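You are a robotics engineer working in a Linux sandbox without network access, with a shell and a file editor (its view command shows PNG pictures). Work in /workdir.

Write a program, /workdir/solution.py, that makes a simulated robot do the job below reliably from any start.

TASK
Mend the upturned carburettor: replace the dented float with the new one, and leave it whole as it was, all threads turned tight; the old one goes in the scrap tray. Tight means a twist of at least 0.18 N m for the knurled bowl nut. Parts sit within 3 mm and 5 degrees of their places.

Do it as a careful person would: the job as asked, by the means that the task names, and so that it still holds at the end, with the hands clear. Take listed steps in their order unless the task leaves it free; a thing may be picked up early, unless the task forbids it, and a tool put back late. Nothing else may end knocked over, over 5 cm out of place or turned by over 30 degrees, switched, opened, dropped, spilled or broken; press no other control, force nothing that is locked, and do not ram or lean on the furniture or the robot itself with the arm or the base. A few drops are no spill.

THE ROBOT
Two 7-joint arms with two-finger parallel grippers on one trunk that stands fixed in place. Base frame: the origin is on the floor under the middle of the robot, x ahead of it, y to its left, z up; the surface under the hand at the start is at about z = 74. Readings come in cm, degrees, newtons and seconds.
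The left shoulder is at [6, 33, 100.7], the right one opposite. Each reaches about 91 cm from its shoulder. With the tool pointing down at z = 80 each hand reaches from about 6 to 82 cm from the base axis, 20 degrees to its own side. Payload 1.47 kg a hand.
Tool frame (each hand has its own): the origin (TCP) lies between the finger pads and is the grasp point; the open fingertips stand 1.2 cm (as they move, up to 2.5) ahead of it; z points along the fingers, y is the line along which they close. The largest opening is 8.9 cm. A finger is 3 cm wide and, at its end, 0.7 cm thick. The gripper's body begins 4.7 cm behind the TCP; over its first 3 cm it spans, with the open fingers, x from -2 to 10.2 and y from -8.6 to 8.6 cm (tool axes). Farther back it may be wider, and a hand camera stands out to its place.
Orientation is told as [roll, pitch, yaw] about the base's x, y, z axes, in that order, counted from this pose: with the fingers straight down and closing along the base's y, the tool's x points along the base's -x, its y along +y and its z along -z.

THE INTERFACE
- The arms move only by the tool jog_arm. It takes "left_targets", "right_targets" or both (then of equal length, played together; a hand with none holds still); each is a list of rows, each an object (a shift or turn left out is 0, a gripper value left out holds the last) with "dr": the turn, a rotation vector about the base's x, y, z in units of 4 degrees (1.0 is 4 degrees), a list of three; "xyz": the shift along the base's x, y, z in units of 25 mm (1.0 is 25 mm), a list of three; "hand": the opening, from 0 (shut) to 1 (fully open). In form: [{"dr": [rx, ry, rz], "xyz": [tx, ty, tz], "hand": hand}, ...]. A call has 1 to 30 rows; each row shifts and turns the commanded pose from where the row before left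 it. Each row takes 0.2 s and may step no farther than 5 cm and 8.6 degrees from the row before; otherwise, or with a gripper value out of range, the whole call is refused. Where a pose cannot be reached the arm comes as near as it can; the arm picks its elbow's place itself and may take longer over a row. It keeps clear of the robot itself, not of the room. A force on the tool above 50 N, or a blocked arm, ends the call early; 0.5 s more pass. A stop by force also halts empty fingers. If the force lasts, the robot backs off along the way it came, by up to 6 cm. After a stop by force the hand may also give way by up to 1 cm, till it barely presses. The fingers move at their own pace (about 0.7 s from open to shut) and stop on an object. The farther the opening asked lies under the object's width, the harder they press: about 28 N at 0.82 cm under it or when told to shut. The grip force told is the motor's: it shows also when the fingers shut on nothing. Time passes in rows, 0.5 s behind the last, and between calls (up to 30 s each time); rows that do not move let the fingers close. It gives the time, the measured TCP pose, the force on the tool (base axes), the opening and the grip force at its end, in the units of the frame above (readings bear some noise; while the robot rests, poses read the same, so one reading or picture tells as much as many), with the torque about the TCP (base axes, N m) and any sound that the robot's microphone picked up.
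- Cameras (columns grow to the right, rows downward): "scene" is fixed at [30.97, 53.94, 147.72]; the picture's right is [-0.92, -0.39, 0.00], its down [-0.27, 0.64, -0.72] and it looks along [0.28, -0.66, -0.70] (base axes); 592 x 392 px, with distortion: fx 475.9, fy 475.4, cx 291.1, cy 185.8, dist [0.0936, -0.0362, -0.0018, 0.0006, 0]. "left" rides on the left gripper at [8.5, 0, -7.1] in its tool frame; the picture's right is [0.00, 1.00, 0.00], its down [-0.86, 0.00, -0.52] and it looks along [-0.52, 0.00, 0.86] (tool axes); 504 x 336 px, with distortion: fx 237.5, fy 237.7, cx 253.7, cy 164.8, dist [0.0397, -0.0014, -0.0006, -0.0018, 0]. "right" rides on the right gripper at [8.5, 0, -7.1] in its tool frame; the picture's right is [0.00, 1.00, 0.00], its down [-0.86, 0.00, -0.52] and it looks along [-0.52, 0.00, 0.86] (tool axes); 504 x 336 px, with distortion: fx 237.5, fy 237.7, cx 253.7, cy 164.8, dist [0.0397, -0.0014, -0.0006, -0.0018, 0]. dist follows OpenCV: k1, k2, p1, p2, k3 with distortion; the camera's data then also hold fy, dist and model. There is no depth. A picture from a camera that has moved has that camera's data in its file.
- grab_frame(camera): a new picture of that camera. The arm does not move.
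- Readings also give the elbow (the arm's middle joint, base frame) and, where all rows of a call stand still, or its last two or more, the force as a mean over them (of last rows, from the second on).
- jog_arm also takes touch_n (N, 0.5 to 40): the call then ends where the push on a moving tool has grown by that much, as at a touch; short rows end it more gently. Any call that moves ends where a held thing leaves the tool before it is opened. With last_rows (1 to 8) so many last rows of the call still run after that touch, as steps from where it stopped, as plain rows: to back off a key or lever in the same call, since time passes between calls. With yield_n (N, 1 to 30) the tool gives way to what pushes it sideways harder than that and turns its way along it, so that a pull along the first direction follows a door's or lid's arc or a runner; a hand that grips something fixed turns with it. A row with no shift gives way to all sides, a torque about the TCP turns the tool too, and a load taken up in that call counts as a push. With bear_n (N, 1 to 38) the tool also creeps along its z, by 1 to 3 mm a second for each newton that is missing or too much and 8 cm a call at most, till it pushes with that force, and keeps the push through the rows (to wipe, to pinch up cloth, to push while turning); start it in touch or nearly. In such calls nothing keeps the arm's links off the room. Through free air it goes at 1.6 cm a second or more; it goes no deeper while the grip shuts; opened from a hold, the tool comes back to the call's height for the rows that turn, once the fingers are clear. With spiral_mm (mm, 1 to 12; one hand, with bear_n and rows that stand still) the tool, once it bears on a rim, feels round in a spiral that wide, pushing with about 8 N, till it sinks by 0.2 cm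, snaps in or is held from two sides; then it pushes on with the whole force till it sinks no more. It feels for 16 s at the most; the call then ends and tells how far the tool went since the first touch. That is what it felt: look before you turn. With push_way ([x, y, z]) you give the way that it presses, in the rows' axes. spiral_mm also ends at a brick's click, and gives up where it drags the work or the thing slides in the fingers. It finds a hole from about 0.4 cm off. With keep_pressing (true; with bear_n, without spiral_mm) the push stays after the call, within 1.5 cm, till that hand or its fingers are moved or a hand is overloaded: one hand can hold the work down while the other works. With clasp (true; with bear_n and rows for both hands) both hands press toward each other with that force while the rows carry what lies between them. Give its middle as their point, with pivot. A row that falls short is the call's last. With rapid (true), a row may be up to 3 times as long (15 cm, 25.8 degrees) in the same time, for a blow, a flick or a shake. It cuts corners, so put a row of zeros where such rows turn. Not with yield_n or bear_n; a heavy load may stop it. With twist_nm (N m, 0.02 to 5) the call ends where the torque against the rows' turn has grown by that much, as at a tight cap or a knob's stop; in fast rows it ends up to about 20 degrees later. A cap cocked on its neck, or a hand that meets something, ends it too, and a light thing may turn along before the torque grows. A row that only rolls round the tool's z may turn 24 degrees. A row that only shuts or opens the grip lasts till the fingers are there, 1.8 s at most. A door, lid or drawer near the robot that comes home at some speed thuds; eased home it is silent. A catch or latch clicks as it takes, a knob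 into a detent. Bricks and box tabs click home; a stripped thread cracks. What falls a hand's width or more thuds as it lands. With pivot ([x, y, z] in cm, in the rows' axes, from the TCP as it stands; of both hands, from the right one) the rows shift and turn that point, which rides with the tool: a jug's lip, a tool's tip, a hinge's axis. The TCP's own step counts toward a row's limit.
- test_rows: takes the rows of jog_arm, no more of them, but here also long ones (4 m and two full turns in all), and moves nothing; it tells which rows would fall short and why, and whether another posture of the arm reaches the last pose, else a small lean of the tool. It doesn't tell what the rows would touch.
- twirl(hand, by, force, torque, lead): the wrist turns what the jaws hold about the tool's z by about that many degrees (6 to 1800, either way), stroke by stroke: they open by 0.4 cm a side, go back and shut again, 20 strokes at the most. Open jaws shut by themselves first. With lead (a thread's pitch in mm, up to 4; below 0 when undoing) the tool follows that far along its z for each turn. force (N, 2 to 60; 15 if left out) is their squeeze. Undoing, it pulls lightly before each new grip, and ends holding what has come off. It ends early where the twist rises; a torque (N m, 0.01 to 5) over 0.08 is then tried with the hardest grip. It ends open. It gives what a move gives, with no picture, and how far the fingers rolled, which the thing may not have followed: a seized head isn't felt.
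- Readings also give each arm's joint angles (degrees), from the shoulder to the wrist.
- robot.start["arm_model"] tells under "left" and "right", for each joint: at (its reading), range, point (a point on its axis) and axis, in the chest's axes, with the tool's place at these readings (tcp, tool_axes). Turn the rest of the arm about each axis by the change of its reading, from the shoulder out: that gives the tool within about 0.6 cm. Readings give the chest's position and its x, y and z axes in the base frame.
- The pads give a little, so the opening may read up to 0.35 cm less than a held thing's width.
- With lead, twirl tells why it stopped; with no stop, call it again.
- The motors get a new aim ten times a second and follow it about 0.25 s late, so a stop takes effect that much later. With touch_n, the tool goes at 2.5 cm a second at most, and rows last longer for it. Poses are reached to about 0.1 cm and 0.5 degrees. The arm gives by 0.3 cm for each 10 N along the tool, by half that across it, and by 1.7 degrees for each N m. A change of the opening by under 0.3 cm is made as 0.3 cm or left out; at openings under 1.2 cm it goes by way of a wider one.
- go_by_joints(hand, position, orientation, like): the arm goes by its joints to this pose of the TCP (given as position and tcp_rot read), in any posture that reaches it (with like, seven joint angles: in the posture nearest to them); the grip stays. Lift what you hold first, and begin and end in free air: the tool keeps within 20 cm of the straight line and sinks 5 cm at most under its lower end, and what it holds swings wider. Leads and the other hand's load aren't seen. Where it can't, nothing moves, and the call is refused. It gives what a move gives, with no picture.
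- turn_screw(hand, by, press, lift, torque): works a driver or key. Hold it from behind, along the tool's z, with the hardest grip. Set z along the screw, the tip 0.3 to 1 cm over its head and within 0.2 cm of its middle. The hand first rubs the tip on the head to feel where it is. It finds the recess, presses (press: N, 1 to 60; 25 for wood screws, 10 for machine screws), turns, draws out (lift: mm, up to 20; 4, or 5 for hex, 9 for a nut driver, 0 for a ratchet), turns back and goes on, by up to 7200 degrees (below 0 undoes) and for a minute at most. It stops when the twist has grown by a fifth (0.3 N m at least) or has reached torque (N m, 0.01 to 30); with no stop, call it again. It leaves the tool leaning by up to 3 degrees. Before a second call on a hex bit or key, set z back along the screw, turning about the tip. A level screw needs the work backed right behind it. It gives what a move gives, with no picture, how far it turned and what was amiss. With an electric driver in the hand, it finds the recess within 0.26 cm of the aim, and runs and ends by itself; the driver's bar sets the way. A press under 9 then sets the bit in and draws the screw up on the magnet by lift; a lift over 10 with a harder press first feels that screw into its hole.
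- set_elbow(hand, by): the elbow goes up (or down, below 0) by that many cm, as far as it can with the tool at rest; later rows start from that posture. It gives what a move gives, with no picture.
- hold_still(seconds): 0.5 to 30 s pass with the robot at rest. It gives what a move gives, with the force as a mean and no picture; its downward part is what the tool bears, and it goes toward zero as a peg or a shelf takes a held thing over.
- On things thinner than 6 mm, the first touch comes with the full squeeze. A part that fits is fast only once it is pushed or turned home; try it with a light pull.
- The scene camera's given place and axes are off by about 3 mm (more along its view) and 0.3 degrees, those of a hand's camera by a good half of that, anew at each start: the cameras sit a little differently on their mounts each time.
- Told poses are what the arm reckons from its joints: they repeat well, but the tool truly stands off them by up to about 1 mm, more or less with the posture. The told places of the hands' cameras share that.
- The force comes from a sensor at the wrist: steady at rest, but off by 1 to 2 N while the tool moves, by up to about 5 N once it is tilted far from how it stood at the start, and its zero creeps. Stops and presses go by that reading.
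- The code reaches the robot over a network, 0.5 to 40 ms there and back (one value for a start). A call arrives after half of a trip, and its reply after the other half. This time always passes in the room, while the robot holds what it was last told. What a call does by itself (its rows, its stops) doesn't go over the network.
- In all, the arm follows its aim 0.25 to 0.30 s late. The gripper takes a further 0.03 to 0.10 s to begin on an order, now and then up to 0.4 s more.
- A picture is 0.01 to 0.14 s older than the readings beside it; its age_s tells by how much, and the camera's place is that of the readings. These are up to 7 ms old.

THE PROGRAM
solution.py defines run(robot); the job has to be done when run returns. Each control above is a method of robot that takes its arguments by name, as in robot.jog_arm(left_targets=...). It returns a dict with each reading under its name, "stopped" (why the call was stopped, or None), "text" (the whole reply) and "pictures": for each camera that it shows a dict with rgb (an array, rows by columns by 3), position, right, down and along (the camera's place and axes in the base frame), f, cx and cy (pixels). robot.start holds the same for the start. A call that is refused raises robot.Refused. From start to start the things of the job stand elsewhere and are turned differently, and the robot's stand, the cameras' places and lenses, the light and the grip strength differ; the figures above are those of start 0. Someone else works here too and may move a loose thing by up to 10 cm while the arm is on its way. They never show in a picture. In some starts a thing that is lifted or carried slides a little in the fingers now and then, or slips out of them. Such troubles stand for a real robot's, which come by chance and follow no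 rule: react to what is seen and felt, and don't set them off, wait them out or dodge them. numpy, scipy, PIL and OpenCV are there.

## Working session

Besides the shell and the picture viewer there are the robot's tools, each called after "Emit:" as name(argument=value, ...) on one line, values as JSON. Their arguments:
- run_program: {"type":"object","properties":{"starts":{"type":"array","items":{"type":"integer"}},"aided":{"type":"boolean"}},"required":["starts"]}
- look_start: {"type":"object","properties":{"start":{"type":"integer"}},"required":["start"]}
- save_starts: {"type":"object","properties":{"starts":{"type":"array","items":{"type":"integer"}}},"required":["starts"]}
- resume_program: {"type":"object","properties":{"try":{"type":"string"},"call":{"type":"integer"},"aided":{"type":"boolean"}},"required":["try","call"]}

Start 0 reads:
time: 0.0
left_position: [37.65, 10.73, 113.51]
left_tcp_rot: [0.0, 0.0, 0.1]
left_wrist_force: [0.0, 0.0, 0.0]
left_moment: [0.0, 0.0, 0.0]
left_width: 8.89
left_finger_force: 0.1
left_joint angles: [50.6, -16.6, -12.5, 105.9, -3.5, 90.3, -141.4]
left_elbow: [4.68, 36.4, 130.19]
right_position: [38.92, -24.9, 108.61]
right_tcp_rot: [0.1, 0.0, 0.1]
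right_wrist_force: [0.0, 0.0, 0.0]
right_moment: [0.0, 0.0, 0.0]
right_width: 8.89
right_finger_force: 0.1
right_joint angles: [75.5, -41.2, -41.5, 121.4, -25.8, 91.6, -139.1]
right_elbow: [5.3, -49.68, 125.31]
chest position: [0.01, 0.01, 100.71]
chest axes: [[1.0, 0.0004, 0.0], [-0.0004, 1.0, 0.0], [0.0, 0.0, 1.0]]
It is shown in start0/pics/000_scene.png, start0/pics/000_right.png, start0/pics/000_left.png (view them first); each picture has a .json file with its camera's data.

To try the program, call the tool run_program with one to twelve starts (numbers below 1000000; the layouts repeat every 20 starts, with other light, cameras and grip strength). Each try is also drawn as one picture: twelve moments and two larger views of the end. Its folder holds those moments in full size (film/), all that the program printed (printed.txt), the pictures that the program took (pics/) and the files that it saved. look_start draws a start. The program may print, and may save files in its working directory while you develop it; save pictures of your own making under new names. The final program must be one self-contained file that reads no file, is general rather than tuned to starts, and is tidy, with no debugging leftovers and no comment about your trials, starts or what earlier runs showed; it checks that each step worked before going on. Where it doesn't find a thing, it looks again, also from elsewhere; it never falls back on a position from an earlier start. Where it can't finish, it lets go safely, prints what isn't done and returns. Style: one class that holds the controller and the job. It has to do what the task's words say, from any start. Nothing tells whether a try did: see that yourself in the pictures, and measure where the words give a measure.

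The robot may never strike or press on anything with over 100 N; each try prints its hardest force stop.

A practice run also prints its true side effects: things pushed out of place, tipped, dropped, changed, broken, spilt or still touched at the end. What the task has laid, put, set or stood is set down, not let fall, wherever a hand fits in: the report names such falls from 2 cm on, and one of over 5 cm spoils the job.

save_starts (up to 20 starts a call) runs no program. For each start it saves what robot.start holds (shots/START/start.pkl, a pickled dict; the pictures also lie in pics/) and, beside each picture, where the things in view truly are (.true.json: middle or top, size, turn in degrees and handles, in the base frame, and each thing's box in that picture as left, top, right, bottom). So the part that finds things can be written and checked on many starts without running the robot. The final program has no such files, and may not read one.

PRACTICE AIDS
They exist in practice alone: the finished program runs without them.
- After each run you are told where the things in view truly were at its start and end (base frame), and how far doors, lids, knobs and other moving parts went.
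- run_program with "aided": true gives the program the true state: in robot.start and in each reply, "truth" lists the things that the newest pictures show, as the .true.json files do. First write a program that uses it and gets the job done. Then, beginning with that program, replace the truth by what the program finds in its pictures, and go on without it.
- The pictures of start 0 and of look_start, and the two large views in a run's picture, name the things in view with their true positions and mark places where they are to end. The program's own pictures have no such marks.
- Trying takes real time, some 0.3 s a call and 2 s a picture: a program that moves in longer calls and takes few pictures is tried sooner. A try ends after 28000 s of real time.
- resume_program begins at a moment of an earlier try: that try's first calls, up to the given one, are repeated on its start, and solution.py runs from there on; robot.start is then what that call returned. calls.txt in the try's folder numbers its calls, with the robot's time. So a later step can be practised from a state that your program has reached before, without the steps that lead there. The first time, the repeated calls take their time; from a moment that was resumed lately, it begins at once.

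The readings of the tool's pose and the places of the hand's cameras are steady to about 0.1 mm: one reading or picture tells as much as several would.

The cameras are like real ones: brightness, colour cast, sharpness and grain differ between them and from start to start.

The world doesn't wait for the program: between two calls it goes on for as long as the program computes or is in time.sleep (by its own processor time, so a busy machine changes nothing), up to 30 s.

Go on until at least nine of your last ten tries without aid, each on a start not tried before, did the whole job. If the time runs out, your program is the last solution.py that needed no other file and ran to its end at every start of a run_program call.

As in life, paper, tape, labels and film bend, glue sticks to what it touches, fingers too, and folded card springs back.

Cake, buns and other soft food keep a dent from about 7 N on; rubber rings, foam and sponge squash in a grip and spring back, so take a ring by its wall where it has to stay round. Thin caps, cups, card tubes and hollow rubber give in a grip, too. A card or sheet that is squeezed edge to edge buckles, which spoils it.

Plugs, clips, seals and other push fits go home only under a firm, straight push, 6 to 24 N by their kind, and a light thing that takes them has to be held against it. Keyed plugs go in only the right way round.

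```bash
cd /workdir; ls -laR . | head -50; cat start0/pics/*.json
```

```text
.:
total 16
drwxr-xr-x  4 agent agent 4096 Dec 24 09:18 .
drwxr-xr-x 22 root  root  4096 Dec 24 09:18 ..
drwxr-xr-x  2 agent agent 4096 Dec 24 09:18 pics
drwxr-xr-x  3 agent agent 4096 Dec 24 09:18 start0

./pics:
total 8
drwxr-xr-x 2 agent agent 4096 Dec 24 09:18 .
drwxr-xr-x 4 agent agent 4096 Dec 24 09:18 ..

./start0:
total 12
drwxr-xr-x 3 agent agent 4096 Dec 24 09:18 .
drwxr-xr-x 4 agent agent 4096 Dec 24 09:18 ..
drwxr-xr-x 2 agent agent 4096 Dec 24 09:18 pics

./start0/pics:
total 864
drwxr-xr-x 2 agent agent   4096 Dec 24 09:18 .
drwxr-xr-x 3 agent agent   4096 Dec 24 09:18 ..
-rw-r--r-- 1 agent agent    274 Jan  1  1970 000_left.json
-rw-r--r-- 1 agent agent 260062 Jan  1  1970 000_left.png
-rw-r--r-- 1 agent agent    274 Jan  1  1970 000_right.json
-rw-r--r-- 1 agent agent 232143 Jan  1  1970 000_right.png
-rw-r--r-- 1 agent agent    276 Jan  1  1970 000_scene.json
-rw-r--r-- 1 agent agent 365899 Jan  1  1970 000_scene.png
{"position": [29.13, 10.71, 120.54], "right": [-0.0017, 1.0, -0.0004], "down": [0.8576, 0.0017, 0.5142], "along": [0.5142, 0.0005, -0.8576], "f": 237.5, "cx": 253.7, "cy": 164.8, "fy": 237.7, "dist": [0.0397, -0.0014, -0.0006, -0.0018, 0], "model": "radial", "age_s": 0.068}{"position": [30.34, -24.87, 115.65], "right": [-0.0029, 1.0, 0.0015], "down": [0.8576, 0.0017, 0.5143], "along": [0.5143, 0.0028, -0.8576], "f": 237.5, "cx": 253.7, "cy": 164.8, "fy": 237.7, "dist": [0.0397, -0.0014, -0.0006, -0.0018, 0], "model": "radial", "age_s": 0.099}{"position": [30.97, 53.94, 147.72], "right": [-0.9212, -0.3892, 0.0], "down": [-0.2708, 0.6411, -0.7181], "along": [0.2795, -0.6615, -0.6959], "f": 475.9, "cx": 291.1, "cy": 185.8, "fy": 475.4, "dist": [0.0936, -0.0362, -0.0018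, 0.0006, 0], "model": "radial", "age_s": 0.085}
```

View /workdir/start0/pics/000_scene.png

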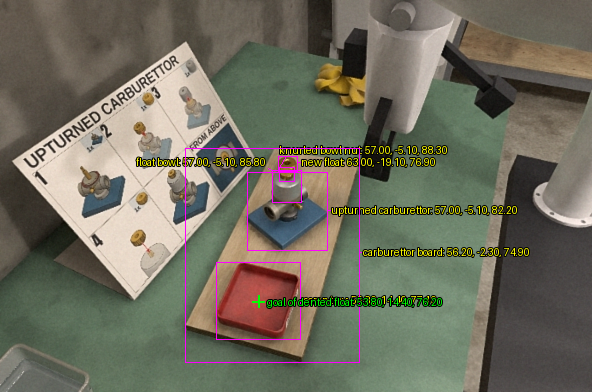

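View /workdir/start0/pics/000_right.png

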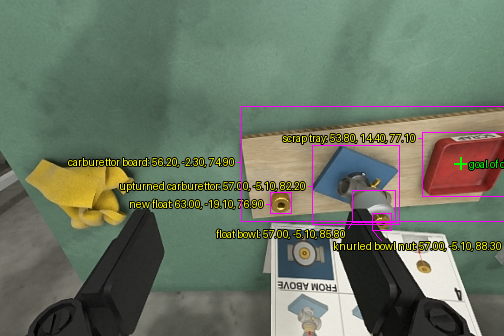

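View /workdir/start0/pics/000_left.png

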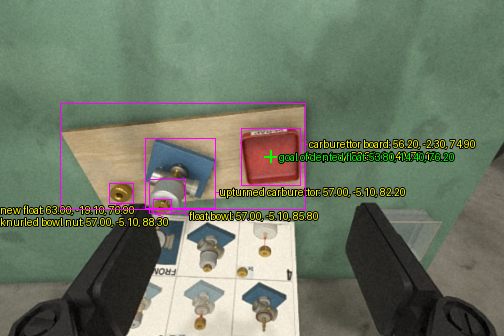

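Emit:
save_starts(starts=[0,1,2,3,4,5,6,7,8,9,10,11,12,13,14,15,16,17,18,19])

```text
shots/0: start.pkl, pics/000_scene.true.json, pics/000_right.true.json, pics/000_left.true.json
shots/1: start.pkl, pics/000_scene.true.json, pics/000_right.true.json, pics/000_left.true.json
shots/2: start.pkl, pics/000_scene.true.json, pics/000_right.true.json, pics/000_left.true.json
shots/3: start.pkl, pics/000_scene.true.json, pics/000_right.true.json, pics/000_left.true.json
shots/4: start.pkl, pics/000_scene.true.json, pics/000_right.true.json, pics/000_left.true.json
shots/5: start.pkl, pics/000_scene.true.json, pics/000_right.true.json, pics/000_left.true.json
shots/6: start.pkl, pics/000_scene.true.json, pics/000_right.true.json, pics/000_left.true.json
shots/7: start.pkl, pics/000_scene.true.json, pics/000_right.true.json, pics/000_left.true.json
shots/8: start.pkl, pics/000_scene.true.json, pics/000_right.true.json, pics/000_left.true.json
shots/9: start.pkl, pics/000_scene.true.json, pics/000_right.true.json, pics/000_left.true.json
shots/10: start.pkl, pics/000_scene.true.json, pics/000_right.true.json, pics/000_left.true.json
shots/11: start.pkl, pics/000_scene.true.json, pics/000_right.true.json, pics/000_left.true.json
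shots/12: start.pkl, pics/000_scene.true.json, pics/000_right.true.json, pics/000_left.true.json
shots/13: start.pkl, pics/000_scene.true.json, pics/000_right.true.json, pics/000_left.true.json
shots/14: start.pkl, pics/000_scene.true.json, pics/000_right.true.json, pics/000_left.true.json
shots/15: start.pkl, pics/000_scene.true.json, pics/000_right.true.json, pics/000_left.true.json
shots/16: start.pkl, pics/000_scene.true.json, pics/000_right.true.json, pics/000_left.true.json
shots/17: start.pkl, pics/000_scene.true.json, pics/000_right.true.json, pics/000_left.true.json
shots/18: start.pkl, pics/000_scene.true.json, pics/000_right.true.json, pics/000_left.true.json
shots/19: start.pkl, pics/000_scene.true.json, pics/000_right.true.json, pics/000_left.true.json
```

```bash
cd /workdir; ls -R shots | head -30; cat shots/0/pics/*scene.true.json; nproc; free -g; python3 -c "import cv2,scipy,numpy;print(cv2.__version__,scipy.__version__,numpy.__version__)"; pip list 2>/dev/null
```

```text
shots:
0
1
10
11
12
13
14
15
16
17
18
19
2
3
4
5
6
7
8
9

shots/0:
pics
start.pkl

shots/0/pics:
000_left.json
000_left.png
000_left.true.json
{"time_s": 0.0, "things": [{"name": "upturned carburettor", "centre": [57.0, -5.1, 82.2], "size": [12.5, 10.5, 12.8], "yaw": -113.0, "tilt": 0, "foot_top_z": [75.8, 88.6], "box": [247, 172, 327, 250]}, {"name": "new float", "centre": [63.0, -19.1, 76.9], "size": [4.2, 4.2, 2.2], "yaw": -48.0, "tilt": 0, "foot_top_z": [75.8, 78.0], "box": [278, 156, 297, 171]}, {"name": "float bowl", "centre": [57.0, -5.1, 85.8], "size": [5.4, 5.4, 3.6], "yaw": -113.0, "tilt": 0, "foot_top_z": [84.0, 87.6], "box": [272, 170, 301, 202]}, {"name": "knurled bowl nut", "centre": [57.0, -5.1, 88.3], "size": [2.6, 2.6, 1.4], "yaw": -113.0, "tilt": 0, "foot_top_z": [87.6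, 89.0], "box": [279, 167, 294, 181]}, {"name": "scrap tray", "top": [53.8, 14.4, 76.2], "size": [10.9, 10.9], "yaw": -84.0}, {"name": "scrap tray", "centre": [53.8, 14.4, 77.1], "size": [11.5, 11.5, 2.6], "yaw": -84.0, "tilt": 0, "foot_top_z": [75.8, 78.4], "box": [216, 262, 300, 339]}, {"name": "carburettor board", "centre": [56.2, -2.3, 74.9], "size": [48.0, 20.0, 1.8], "yaw": -84.0, "tilt": 0, "foot_top_z": [74.0, 75.8], "box": [185, 148, 359, 362]}]}2
               total        used        free      shared  buff/cache   available
Mem:               3           0           3           0           0           3
Swap:              0           0           0
4.12.0 1.16.1 2.3.5
```

```bash
cd /workdir; cat > summ.py <<'E'
import json,pickle,numpy as np
for s in range(20):
    st=pickle.load(open(f'shots/{s}/start.pkl','rb'))
    th={}
    for c in ['scene','left','right']:
        for t in json.load(open(f'shots/{s}/pics/000_{c}.true.json'))['things']:
            if 'centre' in t: th[t['name']]=t
    print('---',s,st['left_position'],st['left_tcp_rot'],st['right_position'],st['right_tcp_rot'],st['pictures']['scene']['position'],st['chest position'])
    for k,t in th.items(): print('   ',k,t['centre'],t['size'],t['yaw'],t['foot_top_z'])
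st=pickle.load(open(f'shots/0/start.pkl','rb'))
for k,v in st.items():
    if k!='pictures': print(k,v)
print({k:(v if k!='rgb' else v.shape) for k,v in st['pictures']['left'].items()})
E
python3 summ.py
```

```text
--- 0 [37.65, 10.73, 113.51] [0.0, 0.0, 0.1] [38.92, -24.9, 108.61] [0.1, 0.0, 0.1] [ 30.97  53.94 147.72] [0.01, 0.01, 100.71]
    upturned carburettor [57.0, -5.1, 82.2] [12.5, 10.5, 12.8] -113.0 [75.8, 88.6]
    new float [63.0, -19.1, 76.9] [4.2, 4.2, 2.2] -48.0 [75.8, 78.0]
    float bowl [57.0, -5.1, 85.8] [5.4, 5.4, 3.6] -113.0 [84.0, 87.6]
    knurled bowl nut [57.0, -5.1, 88.3] [2.6, 2.6, 1.4] -113.0 [87.6, 89.0]
    scrap tray [53.8, 14.4, 77.1] [11.5, 11.5, 2.6] -84.0 [75.8, 78.4]
    carburettor board [56.2, -2.3, 74.9] [48.0, 20.0, 1.8] -84.0 [74.0, 75.8]
--- 1 [38.01, 9.4, 106.42] [0.0, 0.0, 0.0] [39.0, -24.8, 108.56] [0.0, -0.1, 0.0] [ 37.17   3.72 172.96] [-0.01, -0.01, 100.7]
    upturned carburettor [60.9, -11.8, 82.2] [12.5, 10.5, 12.8] -76.0 [75.8, 88.6]
    new float [64.5, 0.5, 76.9] [4.2, 4.2, 2.2] -16.0 [75.8, 78.0]
    float bowl [60.9, -11.8, 85.8] [5.4, 5.4, 3.6] -76.0 [84.0, 87.6]
    knurled bowl nut [60.9, -11.8, 88.3] [2.6, 2.6, 1.4] -76.0 [87.6, 89.0]
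    scrap tray [59.4, 10.8, 77.1] [11.5, 11.5, 2.6] -86.0 [75.8, 78.4]
    carburettor board [61.1, -5.9, 74.9] [48.0, 20.0, 1.8] -86.0 [74.0, 75.8]
--- 2 [35.46, 16.68, 112.19] [0.0, 0.0, 0.0] [37.06, -12.61, 107.1] [0.0, 0.0, 0.1] [ 26.63  50.08 153.49] [-0.02, 0.01, 100.71]
    upturned carburettor [57.5, 2.3, 82.2] [12.5, 10.5, 12.8] -97.0 [75.8, 88.6]
    new float [62.9, -14.0, 76.9] [4.2, 4.2, 2.2] 42.0 [75.8, 78.0]
    float bowl [57.5, 2.3, 85.8] [5.4, 5.4, 3.6] -97.0 [84.0, 87.6]
    knurled bowl nut [57.5, 2.3, 88.3] [2.6, 2.6, 1.4] -97.0 [87.6, 89.0]
    carburettor board [59.1, 0.0, 74.9] [48.0, 20.0, 1.8] -94.0 [74.0, 75.8]
    scrap tray [59.7, 16.8, 77.1] [11.5, 11.5, 2.6] -94.0 [75.8, 78.4]
--- 3 [36.99, 12.93, 108.39] [0.0, 0.0, 0.1] [41.06, -21.34, 109.2] [-0.1, 0.0, 0.0] [ 26.88  49.93 147.73] [0.01, 0.01, 100.71]
    upturned carburettor [60.6, -3.6, 82.2] [12.5, 10.5, 12.8] -94.0 [75.8, 88.6]
    new float [72.1, -23.3, 76.9] [4.2, 4.2, 2.2] -70.0 [75.8, 78.0]
    float bowl [60.6, -3.6, 85.8] [5.4, 5.4, 3.6] -94.0 [84.0, 87.6]
    knurled bowl nut [60.6, -3.6, 88.3] [2.6, 2.6, 1.4] -94.0 [87.6, 89.0]
    scrap tray [57.8, 14.6, 77.1] [11.5, 11.5, 2.6] -82.0 [75.8, 78.4]
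    carburettor board [60.6, -2.0, 74.9] [48.0, 20.0, 1.8] -82.0 [74.0, 75.8]
--- 4 [43.4, 16.03, 105.19] [0.0, 0.0, 0.1] [37.54, -27.06, 111.39] [0.0, 0.0, 0.2] [ 25.17   4.78 177.09] [0.01, -0.01, 100.69]
    upturned carburettor [52.9, -6.5, 82.2] [12.5, 10.5, 12.8] -88.0 [75.8, 88.6]
    new float [51.1, -29.6, 76.0] [4.2, 4.2, 2.2] 41.0 [73.3, 78.7]
    float bowl [52.9, -6.5, 85.8] [5.4, 5.4, 3.6] -88.0 [84.0, 87.6]
    knurled bowl nut [52.9, -6.5, 88.3] [2.6, 2.6, 1.4] -88.0 [87.6, 89.0]
    scrap tray [53.1, 12.8, 77.1] [11.5, 11.5, 2.6] -90.0 [75.8, 78.4]
    carburettor board [53.5, -4.0, 74.9] [48.0, 20.0, 1.8] -90.0 [74.0, 75.8]
--- 5 [35.92, 15.51, 109.57] [0.0, 0.1, 0.1] [41.49, -20.51, 106.99] [-0.1, 0.0, 0.0] [ 22.55  -1.54 173.15] [0.0, 0.02, 100.71]
    upturned carburettor [53.1, 0.8, 82.2] [12.5, 10.5, 12.8] -108.0 [75.8, 88.6]
    new float [55.5, -19.0, 76.1] [4.2, 4.2, 2.2] -75.0 [73.5, 78.7]
    float bowl [53.1, 0.8, 85.8] [5.4, 5.4, 3.6] -108.0 [84.0, 87.6]
    knurled bowl nut [53.1, 0.8, 88.3] [2.6, 2.6, 1.4] -108.0 [87.6, 89.0]
    scrap tray [54.6, 23.2, 77.1] [11.5, 11.5, 2.6] -93.0 [75.8, 78.4]
    carburettor board [54.1, 6.4, 74.9] [48.0, 20.0, 1.8] -93.0 [74.0, 75.8]
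--- 6 [44.94, 11.28, 104.61] [0.0, -0.1, 0.0] [34.57, -18.28, 111.89] [0.0, 0.0, 0.0] [ 29.84 -13.55 175.31] [0.01, 0.0, 100.72]
    upturned carburettor [49.9, -2.7, 82.2] [12.5, 10.5, 12.8] -100.0 [75.8, 88.6]
    new float [52.6, -23.4, 76.9] [4.2, 4.2, 2.2] -156.0 [75.8, 78.0]
    float bowl [49.9, -2.7, 85.8] [5.4, 5.4, 3.6] -100.0 [84.0, 87.6]
    knurled bowl nut [49.9, -2.7, 88.3] [2.6, 2.6, 1.4] -100.0 [87.6, 89.0]
    scrap tray [54.4, 16.6, 77.1] [11.5, 11.5, 2.6] -102.0 [75.8, 78.4]
    carburettor board [51.5, 0.1, 74.9] [48.0, 20.0, 1.8] -102.0 [74.0, 75.8]
--- 7 [36.45, 14.29, 108.09] [0.1, 0.0, 0.0] [34.97, -17.58, 115.21] [0.0, 0.0, 0.0] [ 19.4   25.72 202.99] [0.0, -0.0, 100.69]
    upturned carburettor [57.5, 0.0, 82.2] [12.5, 10.5, 12.8] -81.0 [75.8, 88.6]
    new float [59.2, -15.2, 76.9] [4.2, 4.2, 2.2] -90.0 [75.8, 78.0]
    float bowl [57.5, 0.0, 85.8] [5.4, 5.4, 3.6] -81.0 [84.0, 87.6]
    knurled bowl nut [57.5, 0.0, 88.3] [2.6, 2.6, 1.4] -81.0 [87.6, 89.0]
    scrap tray [55.9, 20.2, 77.1] [11.5, 11.5, 2.6] -90.0 [75.8, 78.4]
    carburettor board [56.3, 3.4, 74.9] [48.0, 20.0, 1.8] -90.0 [74.0, 75.8]
--- 8 [43.15, 16.71, 104.6] [-0.1, 0.0, 0.0] [43.36, -16.23, 107.38] [0.0, 0.0, 0.0] [ 36.79  -3.58 172.91] [0.01, 0.01, 100.7]
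    upturned carburettor [62.5, 1.0, 82.2] [12.5, 10.5, 12.8] -98.0 [75.8, 88.6]
    new float [70.7, -25.0, 76.1] [4.2, 4.2, 2.2] 61.0 [73.2, 79.0]
    float bowl [62.5, 1.0, 85.8] [5.4, 5.4, 3.6] -98.0 [84.0, 87.6]
    knurled bowl nut [62.5, 1.0, 88.3] [2.6, 2.6, 1.4] -98.0 [87.6, 89.0]
    scrap tray [61.6, 17.3, 77.1] [11.5, 11.5, 2.6] -95.0 [75.8, 78.4]
    carburettor board [60.7, 0.5, 74.9] [48.0, 20.0, 1.8] -95.0 [74.0, 75.8]
--- 9 [41.92, 19.63, 104.59] [0.0, 0.0, 0.0] [36.0, -15.28, 114.08] [0.3, 0.1, 0.0] [ 30.86  -4.6  169.13] [0.0, 0.0, 100.69]
    upturned carburettor [62.2, 4.9, 82.2] [12.5, 10.5, 12.8] -98.0 [75.8, 88.6]
    new float [66.0, -21.4, 76.9] [4.2, 4.2, 2.2] -56.0 [75.8, 78.0]
    float bowl [62.2, 4.9, 85.8] [5.4, 5.4, 3.6] -98.0 [84.0, 87.6]
    knurled bowl nut [62.2, 4.9, 88.3] [2.6, 2.6, 1.4] -98.0 [87.6, 89.0]
    scrap tray [62.9, 19.3, 77.1] [11.5, 11.5, 2.6] -97.0 [75.8, 78.4]
    carburettor board [61.4, 2.5, 74.9] [48.0, 20.0, 1.8] -97.0 [74.0, 75.8]
--- 10 [36.16, 14.98, 108.66] [0.0, 0.0, 0.0] [41.8, -19.78, 108.12] [0.1, 0.1, 0.1] [ 30.79   9.7  169.69] [-0.01, 0.0, 100.69]
    upturned carburettor [58.0, -3.2, 82.2] [12.5, 10.5, 12.8] -80.0 [75.8, 88.6]
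    new float [62.5, -25.8, 76.1] [4.2, 4.2, 2.2] 4.0 [73.5, 78.7]
    float bowl [58.0, -3.2, 85.8] [5.4, 5.4, 3.6] -80.0 [84.0, 87.6]
    knurled bowl nut [58.0, -3.2, 88.3] [2.6, 2.6, 1.4] -80.0 [87.6, 89.0]
    scrap tray [57.6, 16.8, 77.1] [11.5, 11.5, 2.6] -95.0 [75.8, 78.4]
    carburettor board [56.6, 0.1, 74.9] [48.0, 20.0, 1.8] -95.0 [74.0, 75.8]
--- 11 [37.3, 12.02, 107.16] [0.0, 0.0, 0.0] [38.45, -25.75, 106.79] [0.0, 0.0, 0.0] [ 22.53 -17.05 168.47] [0.01, 0.0, 100.71]
    upturned carburettor [52.7, -7.3, 82.2] [12.5, 10.5, 12.8] -97.0 [75.8, 88.6]
    new float [66.0, -24.1, 76.1] [4.2, 4.2, 2.2] -148.0 [73.2, 79.0]
    float bowl [52.7, -7.3, 85.8] [5.4, 5.4, 3.6] -97.0 [84.0, 87.6]
    knurled bowl nut [52.7, -7.3, 88.3] [2.6, 2.6, 1.4] -97.0 [87.6, 89.0]
    scrap tray [57.6, 8.5, 77.1] [11.5, 11.5, 2.6] 88.0 [75.8, 78.4]
    carburettor board [54.9, -0.2, 74.9] [48.0, 20.0, 1.8] -90.0 [74.0, 75.8]
--- 12 [31.82, 3.83, 115.53] [0.0, 0.0, 0.1] [37.62, -26.98, 108.92] [0.1, 0.0, 0.0] [ 30.49  52.68 148.58] [0.01, -0.01, 100.7]
    upturned carburettor [54.3, -12.6, 82.2] [12.5, 10.5, 12.8] -82.0 [75.8, 88.6]
    new float [60.2, -25.4, 76.9] [4.2, 4.2, 2.2] -86.0 [75.8, 78.0]
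    float bowl [54.3, -12.6, 85.8] [5.4, 5.4, 3.6] -82.0 [84.0, 87.6]
    knurled bowl nut [54.3, -12.6, 88.3] [2.6, 2.6, 1.4] -82.0 [87.6, 89.0]
    carburettor board [56.0, -7.1, 74.9] [48.0, 20.0, 1.8] -86.0 [74.0, 75.8]
--- 13 [37.78, 10.4, 107.47] [0.0, 0.0, 0.1] [40.68, -22.04, 109.92] [0.0, 0.0, 0.0] [ 25.55 -10.34 170.84] [0.01, 0.02, 100.7]
    upturned carburettor [55.1, -4.6, 82.2] [12.5, 10.5, 12.8] -72.0 [75.8, 88.6]
    new float [61.6, -15.6, 76.9] [4.2, 4.2, 2.2] -141.0 [75.8, 78.0]
    float bowl [55.1, -4.6, 85.8] [5.4, 5.4, 3.6] -72.0 [84.0, 87.6]
    knurled bowl nut [55.1, -4.6, 88.3] [2.6, 2.6, 1.4] -72.0 [87.6, 89.0]
    scrap tray [50.5, 15.4, 77.1] [11.5, 11.5, 2.6] -79.0 [75.8, 78.4]
    carburettor board [54.3, -1.0, 74.9] [48.0, 20.0, 1.8] -79.0 [74.0, 75.8]
--- 14 [43.39, 15.99, 105.02] [-0.3, 0.1, 0.3] [37.21, -12.18, 109.19] [0.0, 0.0, 0.0] [ 37.13  -6.18 175.31] [0.0, -0.0, 100.7]
    upturned carburettor [66.9, 3.2, 82.2] [12.5, 10.5, 12.8] -99.0 [75.8, 88.6]
    new float [66.8, -20.1, 76.1] [4.2, 4.2, 2.2] 21.0 [73.4, 78.7]
    float bowl [66.9, 3.2, 85.8] [5.4, 5.4, 3.6] -99.0 [84.0, 87.6]
    knurled bowl nut [66.9, 3.2, 88.3] [2.6, 2.6, 1.4] -99.0 [87.6, 89.0]
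    scrap tray [64.6, 22.1, 77.1] [11.5, 11.5, 2.6] -90.0 [75.8, 78.4]
    carburettor board [65.1, 5.3, 74.9] [48.0, 20.0, 1.8] -90.0 [74.0, 75.8]
--- 15 [39.15, 24.68, 107.95] [0.0, -0.1, 0.1] [38.44, -7.51, 105.39] [0.0, 0.0, 0.1] [ 41.88 -11.25 171.  ] [0.01, -0.01, 100.7]
    upturned carburettor [55.6, 14.8, 82.2] [12.5, 10.5, 12.8] -101.0 [75.8, 88.6]
    new float [64.8, -13.0, 76.0] [4.2, 4.2, 2.2] 144.0 [73.2, 78.8]
    float bowl [55.6, 14.8, 85.8] [5.4, 5.4, 3.6] -101.0 [84.0, 87.6]
    knurled bowl nut [55.6, 14.8, 88.3] [2.6, 2.6, 1.4] -101.0 [87.6, 89.0]
    scrap tray [54.8, 29.1, 77.1] [11.5, 11.5, 2.6] -89.0 [75.8, 78.4]
    carburettor board [55.5, 12.3, 74.9] [48.0, 20.0, 1.8] -89.0 [74.0, 75.8]
--- 16 [38.05, 9.2, 110.89] [0.1, 0.0, 0.0] [39.23, -24.67, 105.29] [-0.3, -0.2, -0.1] [ 24.72 -11.55 174.33] [-0.01, 0.0, 100.69]
    upturned carburettor [55.6, -7.5, 82.2] [12.5, 10.5, 12.8] -80.0 [75.8, 88.6]
    new float [59.4, -25.2, 76.9] [4.2, 4.2, 2.2] -87.0 [75.8, 78.0]
    float bowl [55.6, -7.5, 85.8] [5.4, 5.4, 3.6] -80.0 [84.0, 87.6]
    knurled bowl nut [55.6, -7.5, 88.3] [2.6, 2.6, 1.4] -80.0 [87.6, 89.0]
    scrap tray [53.7, 9.8, 77.1] [11.5, 11.5, 2.6] -87.0 [75.8, 78.4]
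    carburettor board [55.3, -6.9, 74.9] [48.0, 20.0, 1.8] -87.0 [74.0, 75.8]
--- 17 [36.02, 15.37, 109.18] [0.0, 0.0, 0.1] [37.08, -12.59, 113.42] [0.2, 0.0, 0.0] [ 37.82 -14.99 171.24] [-0.0, -0.01, 100.7]
    upturned carburettor [61.6, 1.7, 82.2] [12.5, 10.5, 12.8] -94.0 [75.8, 88.6]
    new float [66.4, -19.7, 76.0] [4.2, 4.2, 2.2] -38.0 [73.3, 78.8]
    float bowl [61.6, 1.7, 85.8] [5.4, 5.4, 3.6] -94.0 [84.0, 87.6]
    knurled bowl nut [61.6, 1.7, 88.3] [2.6, 2.6, 1.4] -94.0 [87.6, 89.0]
    scrap tray [60.6, 22.5, 77.1] [11.5, 11.5, 2.6] -90.0 [75.8, 78.4]
    carburettor board [61.1, 5.7, 74.9] [48.0, 20.0, 1.8] -90.0 [74.0, 75.8]
--- 18 [34.61, 18.38, 113.58] [0.0, -0.1, 0.0] [36.13, -15.13, 114.81] [0.0, 0.0, 0.0] [ 32.42 -18.57 173.16] [0.0, -0.0, 100.71]
    upturned carburettor [57.3, 2.3, 82.2] [12.5, 10.5, 12.8] -93.0 [75.8, 88.6]
    new float [62.8, -23.2, 76.1] [4.2, 4.2, 2.2] 114.0 [73.5, 78.6]
    float bowl [57.3, 2.3, 85.8] [5.4, 5.4, 3.6] -93.0 [84.0, 87.6]
    knurled bowl nut [57.3, 2.3, 88.3] [2.6, 2.6, 1.4] -93.0 [87.6, 89.0]
    scrap tray [54.5, 18.7, 77.1] [11.5, 11.5, 2.6] -88.0 [75.8, 78.4]
--- 19 [37.28, 12.02, 110.11] [0.0, 0.0, 0.1] [36.08, -28.91, 108.25] [0.0, 0.0, 0.1] [ 22.9  -21.25 171.38] [-0.01, 0.01, 100.69]
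    upturned carburettor [58.6, -9.3, 82.2] [12.5, 10.5, 12.8] -106.0 [75.8, 88.6]
    new float [62.4, -33.8, 76.9] [4.2, 4.2, 2.2] 14.0 [75.8, 78.0]
    float bowl [58.6, -9.3, 85.8] [5.4, 5.4, 3.6] -106.0 [84.0, 87.6]
    knurled bowl nut [58.6, -9.3, 88.3] [2.6, 2.6, 1.4] -106.0 [87.6, 89.0]
    scrap tray [57.1, 6.9, 77.1] [11.5, 11.5, 2.6] -94.0 [75.8, 78.4]
    carburettor board [56.6, -9.9, 74.9] [48.0, 20.0, 1.8] -94.0 [74.0, 75.8]
stopped None
text time: 0.0
left_position: [37.65, 10.73, 113.51]
left_tcp_rot: [0.0, 0.0, 0.1]
left_wrist_force: [0.0, 0.0, 0.0]
left_moment: [0.0, 0.0, 0.0]
left_width: 8.89
left_finger_force: 0.1
left_joint angles: [50.6, -16.6, -12.5, 105.9, -3.5, 90.3, -141.4]
left_elbow: [4.68, 36.4, 130.19]
right_position: [38.92, -24.9, 108.61]
right_tcp_rot: [0.1, 0.0, 0.1]
right_wrist_force: [0.0, 0.0, 0.0]
right_moment: [0.0, 0.0, 0.0]
right_width: 8.89
right_finger_force: 0.1
right_joint angles: [75.5, -41.2, -41.5, 121.4, -25.8, 91.6, -139.1]
right_elbow: [5.3, -49.68, 125.31]
chest position: [0.01, 0.01, 100.71]
chest axes: [[1.0, 0.0004, 0.0], [-0.0004, 1.0, 0.0], [0.0, 0.0, 1.0]]
time 0.0
left_position [37.65, 10.73, 113.51]
left_tcp_rot [0.0, 0.0, 0.1]
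left_wrist_force [0.0, 0.0, 0.0]
left_moment [0.0, 0.0, 0.0]
left_width 8.89
left_finger_force 0.1
left_joint angles [50.6, -16.6, -12.5, 105.9, -3.5, 90.3, -141.4]
left_elbow [4.68, 36.4, 130.19]
right_position [38.92, -24.9, 108.61]
right_tcp_rot [0.1, 0.0, 0.1]
right_wrist_force [0.0, 0.0, 0.0]
right_moment [0.0, 0.0, 0.0]
right_width 8.89
right_finger_force 0.1
right_joint angles [75.5, -41.2, -41.5, 121.4, -25.8, 91.6, -139.1]
right_elbow [5.3, -49.68, 125.31]
chest position [0.01, 0.01, 100.71]
chest axes [[1.0, 0.0004, 0.0], [-0.0004, 1.0, 0.0], [0.0, 0.0, 1.0]]
arm_model {'left': {'at': [50.56, -16.6, -12.52, 105.89, -3.51, 90.35, -141.41], 'range': [[-175.0, 175.0], [-116.0, 118.0], [-175.0, 175.0], [-3.0, 181.0], [-175.0, 175.0], [-95.0, 178.0], [-175.0, 175.0]], 'point': [[6.0, 33.0, 0.0], [6.0, 33.0, 0.0], [0.68, 39.47, 28.08], [4.68, 36.4, 29.54], [31.74, 15.47, 37.48], [31.74, 15.47, 37.48], [37.68, 10.73, 27.78]], 'axis': [[0.0, 0.0, -1.0], [0.7723, 0.6352, 0.0], [0.1815, -0.2207, -0.9583], [0.622, 0.7806, -0.0619], [-0.7823, 0.6229, -0.0058], [0.6229, 0.7823, -0.0007], [0.0006, 0.0004, 1.0]], 'slides': [False, False, False, False, False, False, False], 'tcp': [37.67, 10.72, 12.8], 'tool_axes': [[-1.0, -0.0011, 0.0006], [-0.0011, 1.0, -0.0004], [-0.0006, -0.0004, -1.0]]}, 'right': {'at': [75.5, -41.2, -41.53, 121.4, -25.83, 91.63, -139.1], 'range': [[-175.0, 175.0], [-116.0, 118.0], [-175.0, 175.0], [-3.0, 181.0], [-175.0, 175.0], [-95.0, 178.0], [-175.0, 175.0]], 'point': [[6.0, -33.0, 0.0], [6.0, -33.0, 0.0], [1.17, -51.68, 22.05], [5.28, -49.69, 24.64], [33.18, -29.91, 32.59], [33.18, -29.91, 32.59], [38.91, -24.91, 22.9]], 'axis': [[0.0, 0.0, 1.0], [-0.9681, 0.2504, 0.0], [-0.165, -0.6377, 0.7524], [-0.5998, 0.6704, 0.4367], [0.7542, 0.656, 0.0289], [-0.6563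, 0.7545, 0.0013], [-0.0005, 0.0012, -1.0]], 'slides': [False, False, False, False, False, False, False], 'tcp': [38.9, -24.89, 7.92], 'tool_axes': [[-1.0, -0.0021, 0.0005], [-0.0021, 1.0, 0.0012], [-0.0005, 0.0012, -1.0]]}}
{'position': array([ 29.13,  10.71, 120.54]), 'right': array([-1.7e-03,  1.0e+00, -4.0e-04]), 'down': array([0.8576, 0.0017, 0.5142]), 'along': array([ 5.142e-01,  5.000e-04, -8.576e-01]), 'f': 237.5, 'cx': 253.7, 'cy': 164.8, 'fy': 237.7, 'dist': array([ 0.0397, -0.0014, -0.0006, -0.0018,  0.    ]), 'model': 'radial', 'age_s': 0.068, 'rgb': (336, 504, 3)}
```

```bash
cd /workdir; cat > mont.py <<'E'
import sys,cv2,numpy as np
def mont(files,out,cols=3,scale=1.0):
    ims=[cv2.imread(f) if isinstance(f,str) else f for f in files]
    ims=[cv2.resize(i,None,fx=scale,fy=scale,interpolation=cv2.INTER_CUBIC) for i in ims]
    h=max(i.shape[0] for i in ims);w=max(i.shape[1] for i in ims)
    rows=(len(ims)+cols-1)//cols
    M=np.zeros((rows*h,cols*w,3),np.uint8)
    for k,i in enumerate(ims):
        M[k//cols*h:k//cols*h+i.shape[0],k%cols*w:k%cols*w+i.shape[1]]=i
    cv2.imwrite(out,M)
if __name__=='__main__':
    mont(sys.argv[4:],sys.argv[1],int(sys.argv[2]),float(sys.argv[3]))
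E
mkdir -p v; python3 mont.py v/a.png 3 1 shots/{0,1,2,3,4,5,6,7,8}/pics/000_scene.png;  python3 mont.py v/b.png 1 3 shots/0/pics/000_scene.png
```

```text
(no output)
```

View /workdir/v/a.png

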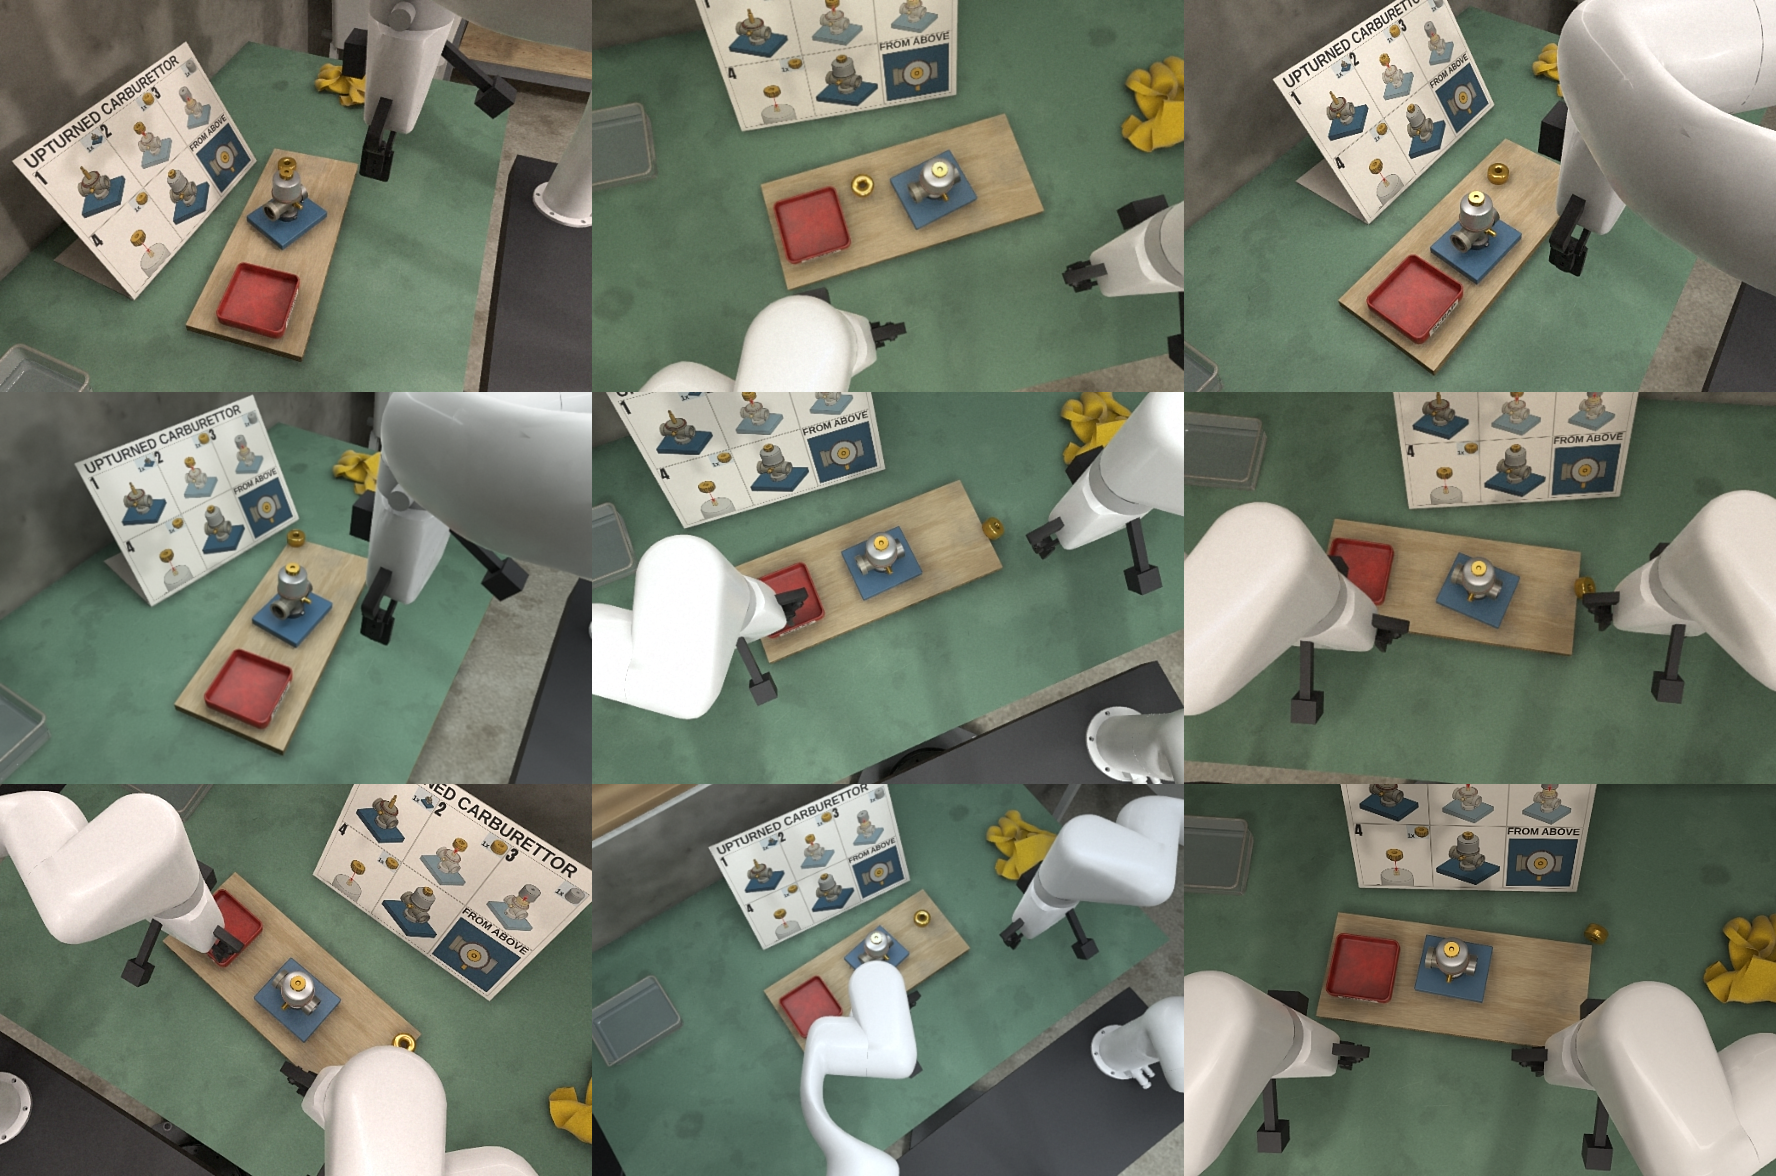

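View /workdir/v/b.png

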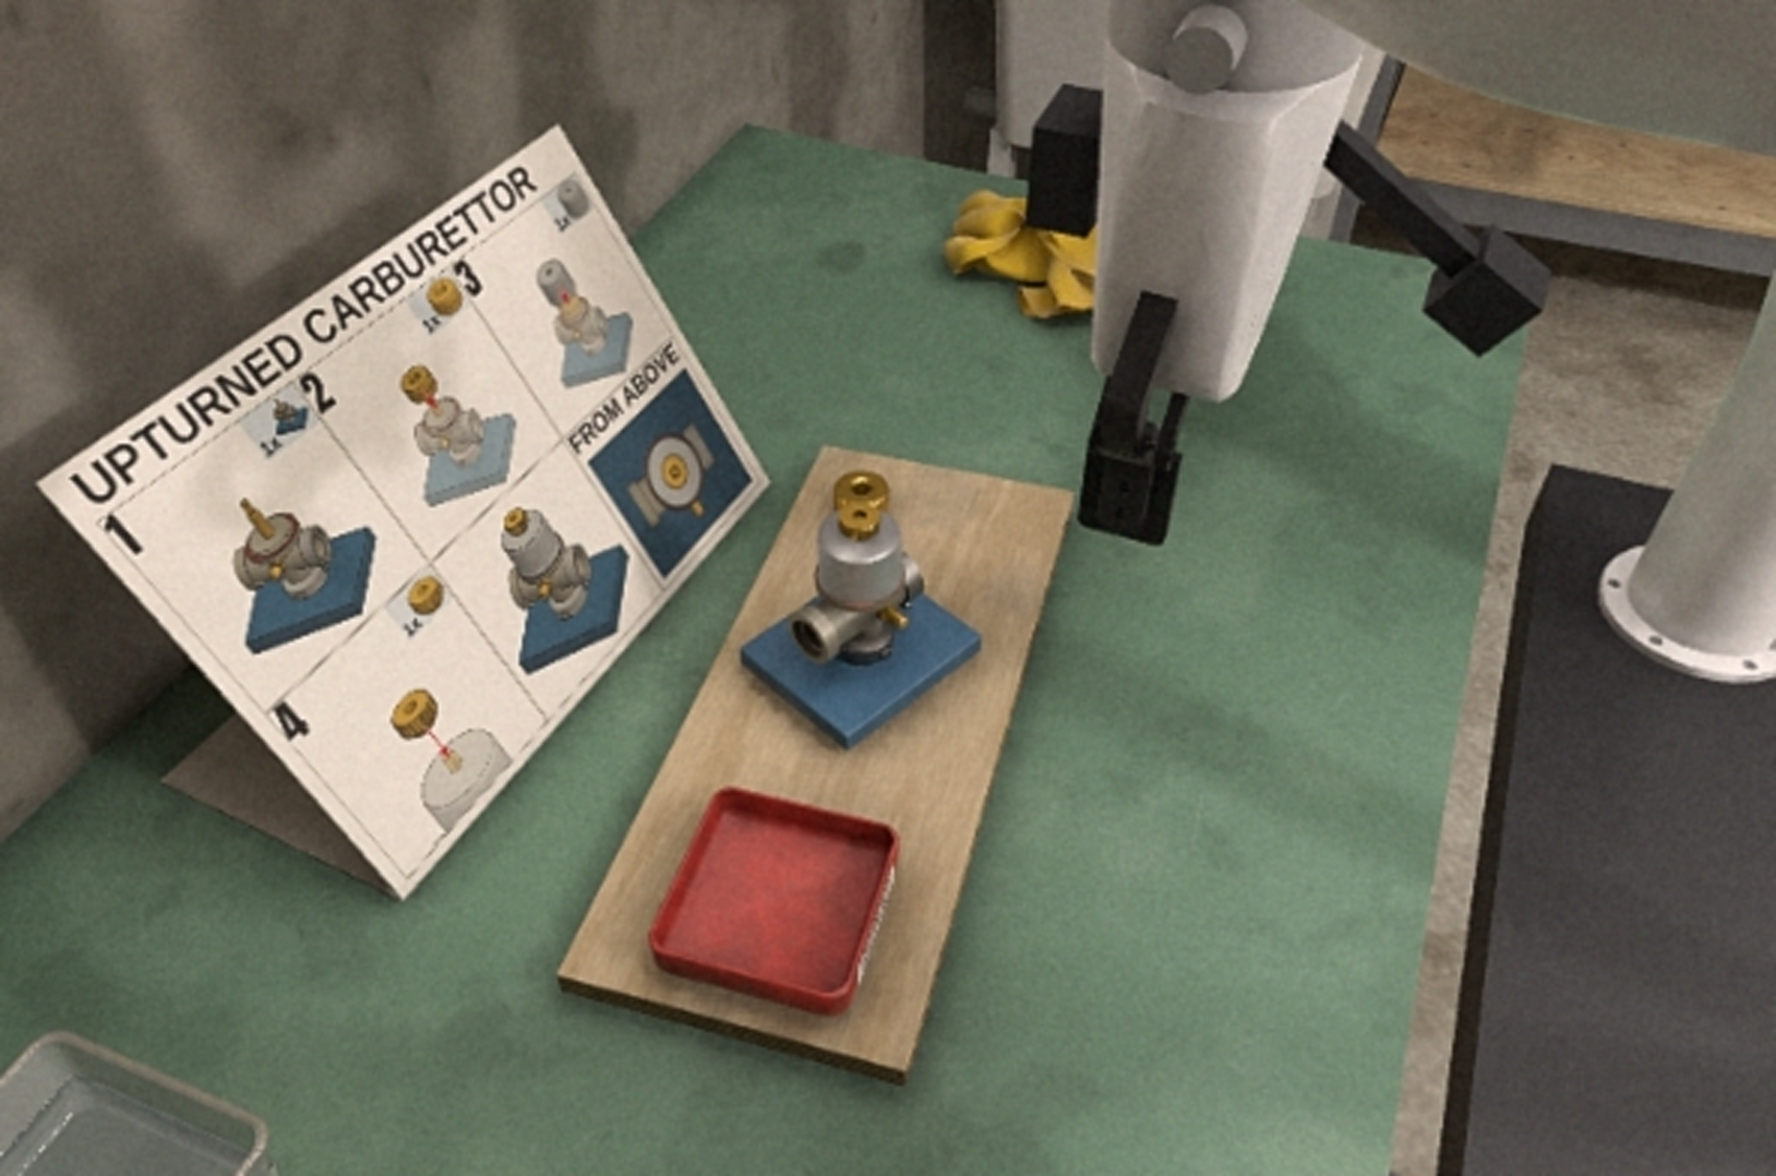

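```bash
cd /workdir; cat > summ2.py <<'E'
import json,pickle,numpy as np,cv2
from mont import mont
ims=[]
for s in range(20):
    st=pickle.load(open(f'shots/{s}/start.pkl','rb'))
    th={}
    for c in ['scene','left','right']:
        for t in json.load(open(f'shots/{s}/pics/000_{c}.true.json'))['things']:
            if 'centre' in t: th[t['name']]=t
            if t['name']=='new float' and t['tilt']>0 :
                b=t['box'];cx=(b[0]+b[2])//2;cy=(b[1]+b[3])//2
                im=cv2.imread(f'shots/{s}/pics/000_{c}.png');im=cv2.copyMakeBorder(im,30,30,30,30,0)
                cr=cv2.resize(im[cy:cy+60,cx:cx+60],None,fx=4,fy=4,interpolation=cv2.INTER_CUBIC)
                cv2.putText(cr,f'{s}{c}',(2,14),0,0.5,(255,255,255));ims.append(cr)
    f=th['new float'];b=th.get('carburettor board')
    if b:
        a=np.radians(b['yaw']);d=np.array(f['centre'][:2])-b['centre'][:2]
        loc=lambda t:np.round([(np.array(t['centre'][:2])-b['centre'][:2])@[np.cos(a),np.sin(a)],(np.array(t['centre'][:2])-b['centre'][:2])@[-np.sin(a),np.cos(a)]],1)
        print(s,f['tilt'],f['yaw'],loc(f),'carb',loc(th['upturned carburettor']),'tray',loc(th['scrap tray']) if 'scrap tray' in th else None, {c:(st['pictures'][c]['f'],st['pictures'][c]['rgb'].shape) for c in st['pictures']})
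mont(ims,'v/a.png',6)
E
python3 summ2.py; python3 mont.py v/b.png 3 1 shots/{9,10,11,12,13,14,15,16,17,18,19}/pics/000_scene.png
```

```text
0 0 -48.0 [17.4  5. ] carb [2.9 0.5] tray [-16.9  -0.6] {'scene': (475.9, (392, 592, 3)), 'right': (237.5, (336, 504, 3)), 'left': (237.5, (336, 504, 3))}
1 0 -16.0 [-6.1  3.8] carb [ 5.9 -0.6] tray [-16.8  -0.5] {'scene': (545.8, (392, 592, 3)), 'right': (237.5, (336, 504, 3)), 'left': (237.5, (336, 504, 3))}
2 0 42.0 [13.7  4.8] carb [-2.2 -1.8] tray [-16.8  -0.6] {'scene': (545.8, (392, 592, 3)), 'right': (237.5, (336, 504, 3)), 'left': (237.5, (336, 504, 3))}
3 0 -70.0 [22.7  8.4] carb [ 1.6 -0.2] tray [-16.8  -0.5] {'scene': (486.5, (392, 592, 3)), 'right': (237.5, (336, 504, 3)), 'left': (237.5, (336, 504, 3))}Traceback (most recent call last):
  File "/workdir/summ2.py", line 11, in <module>
    b=t['box'];cx=(b[0]+b[2])//2;cy=(b[1]+b[3])//2
      ~^^^^^^^
KeyError: 'box'
```

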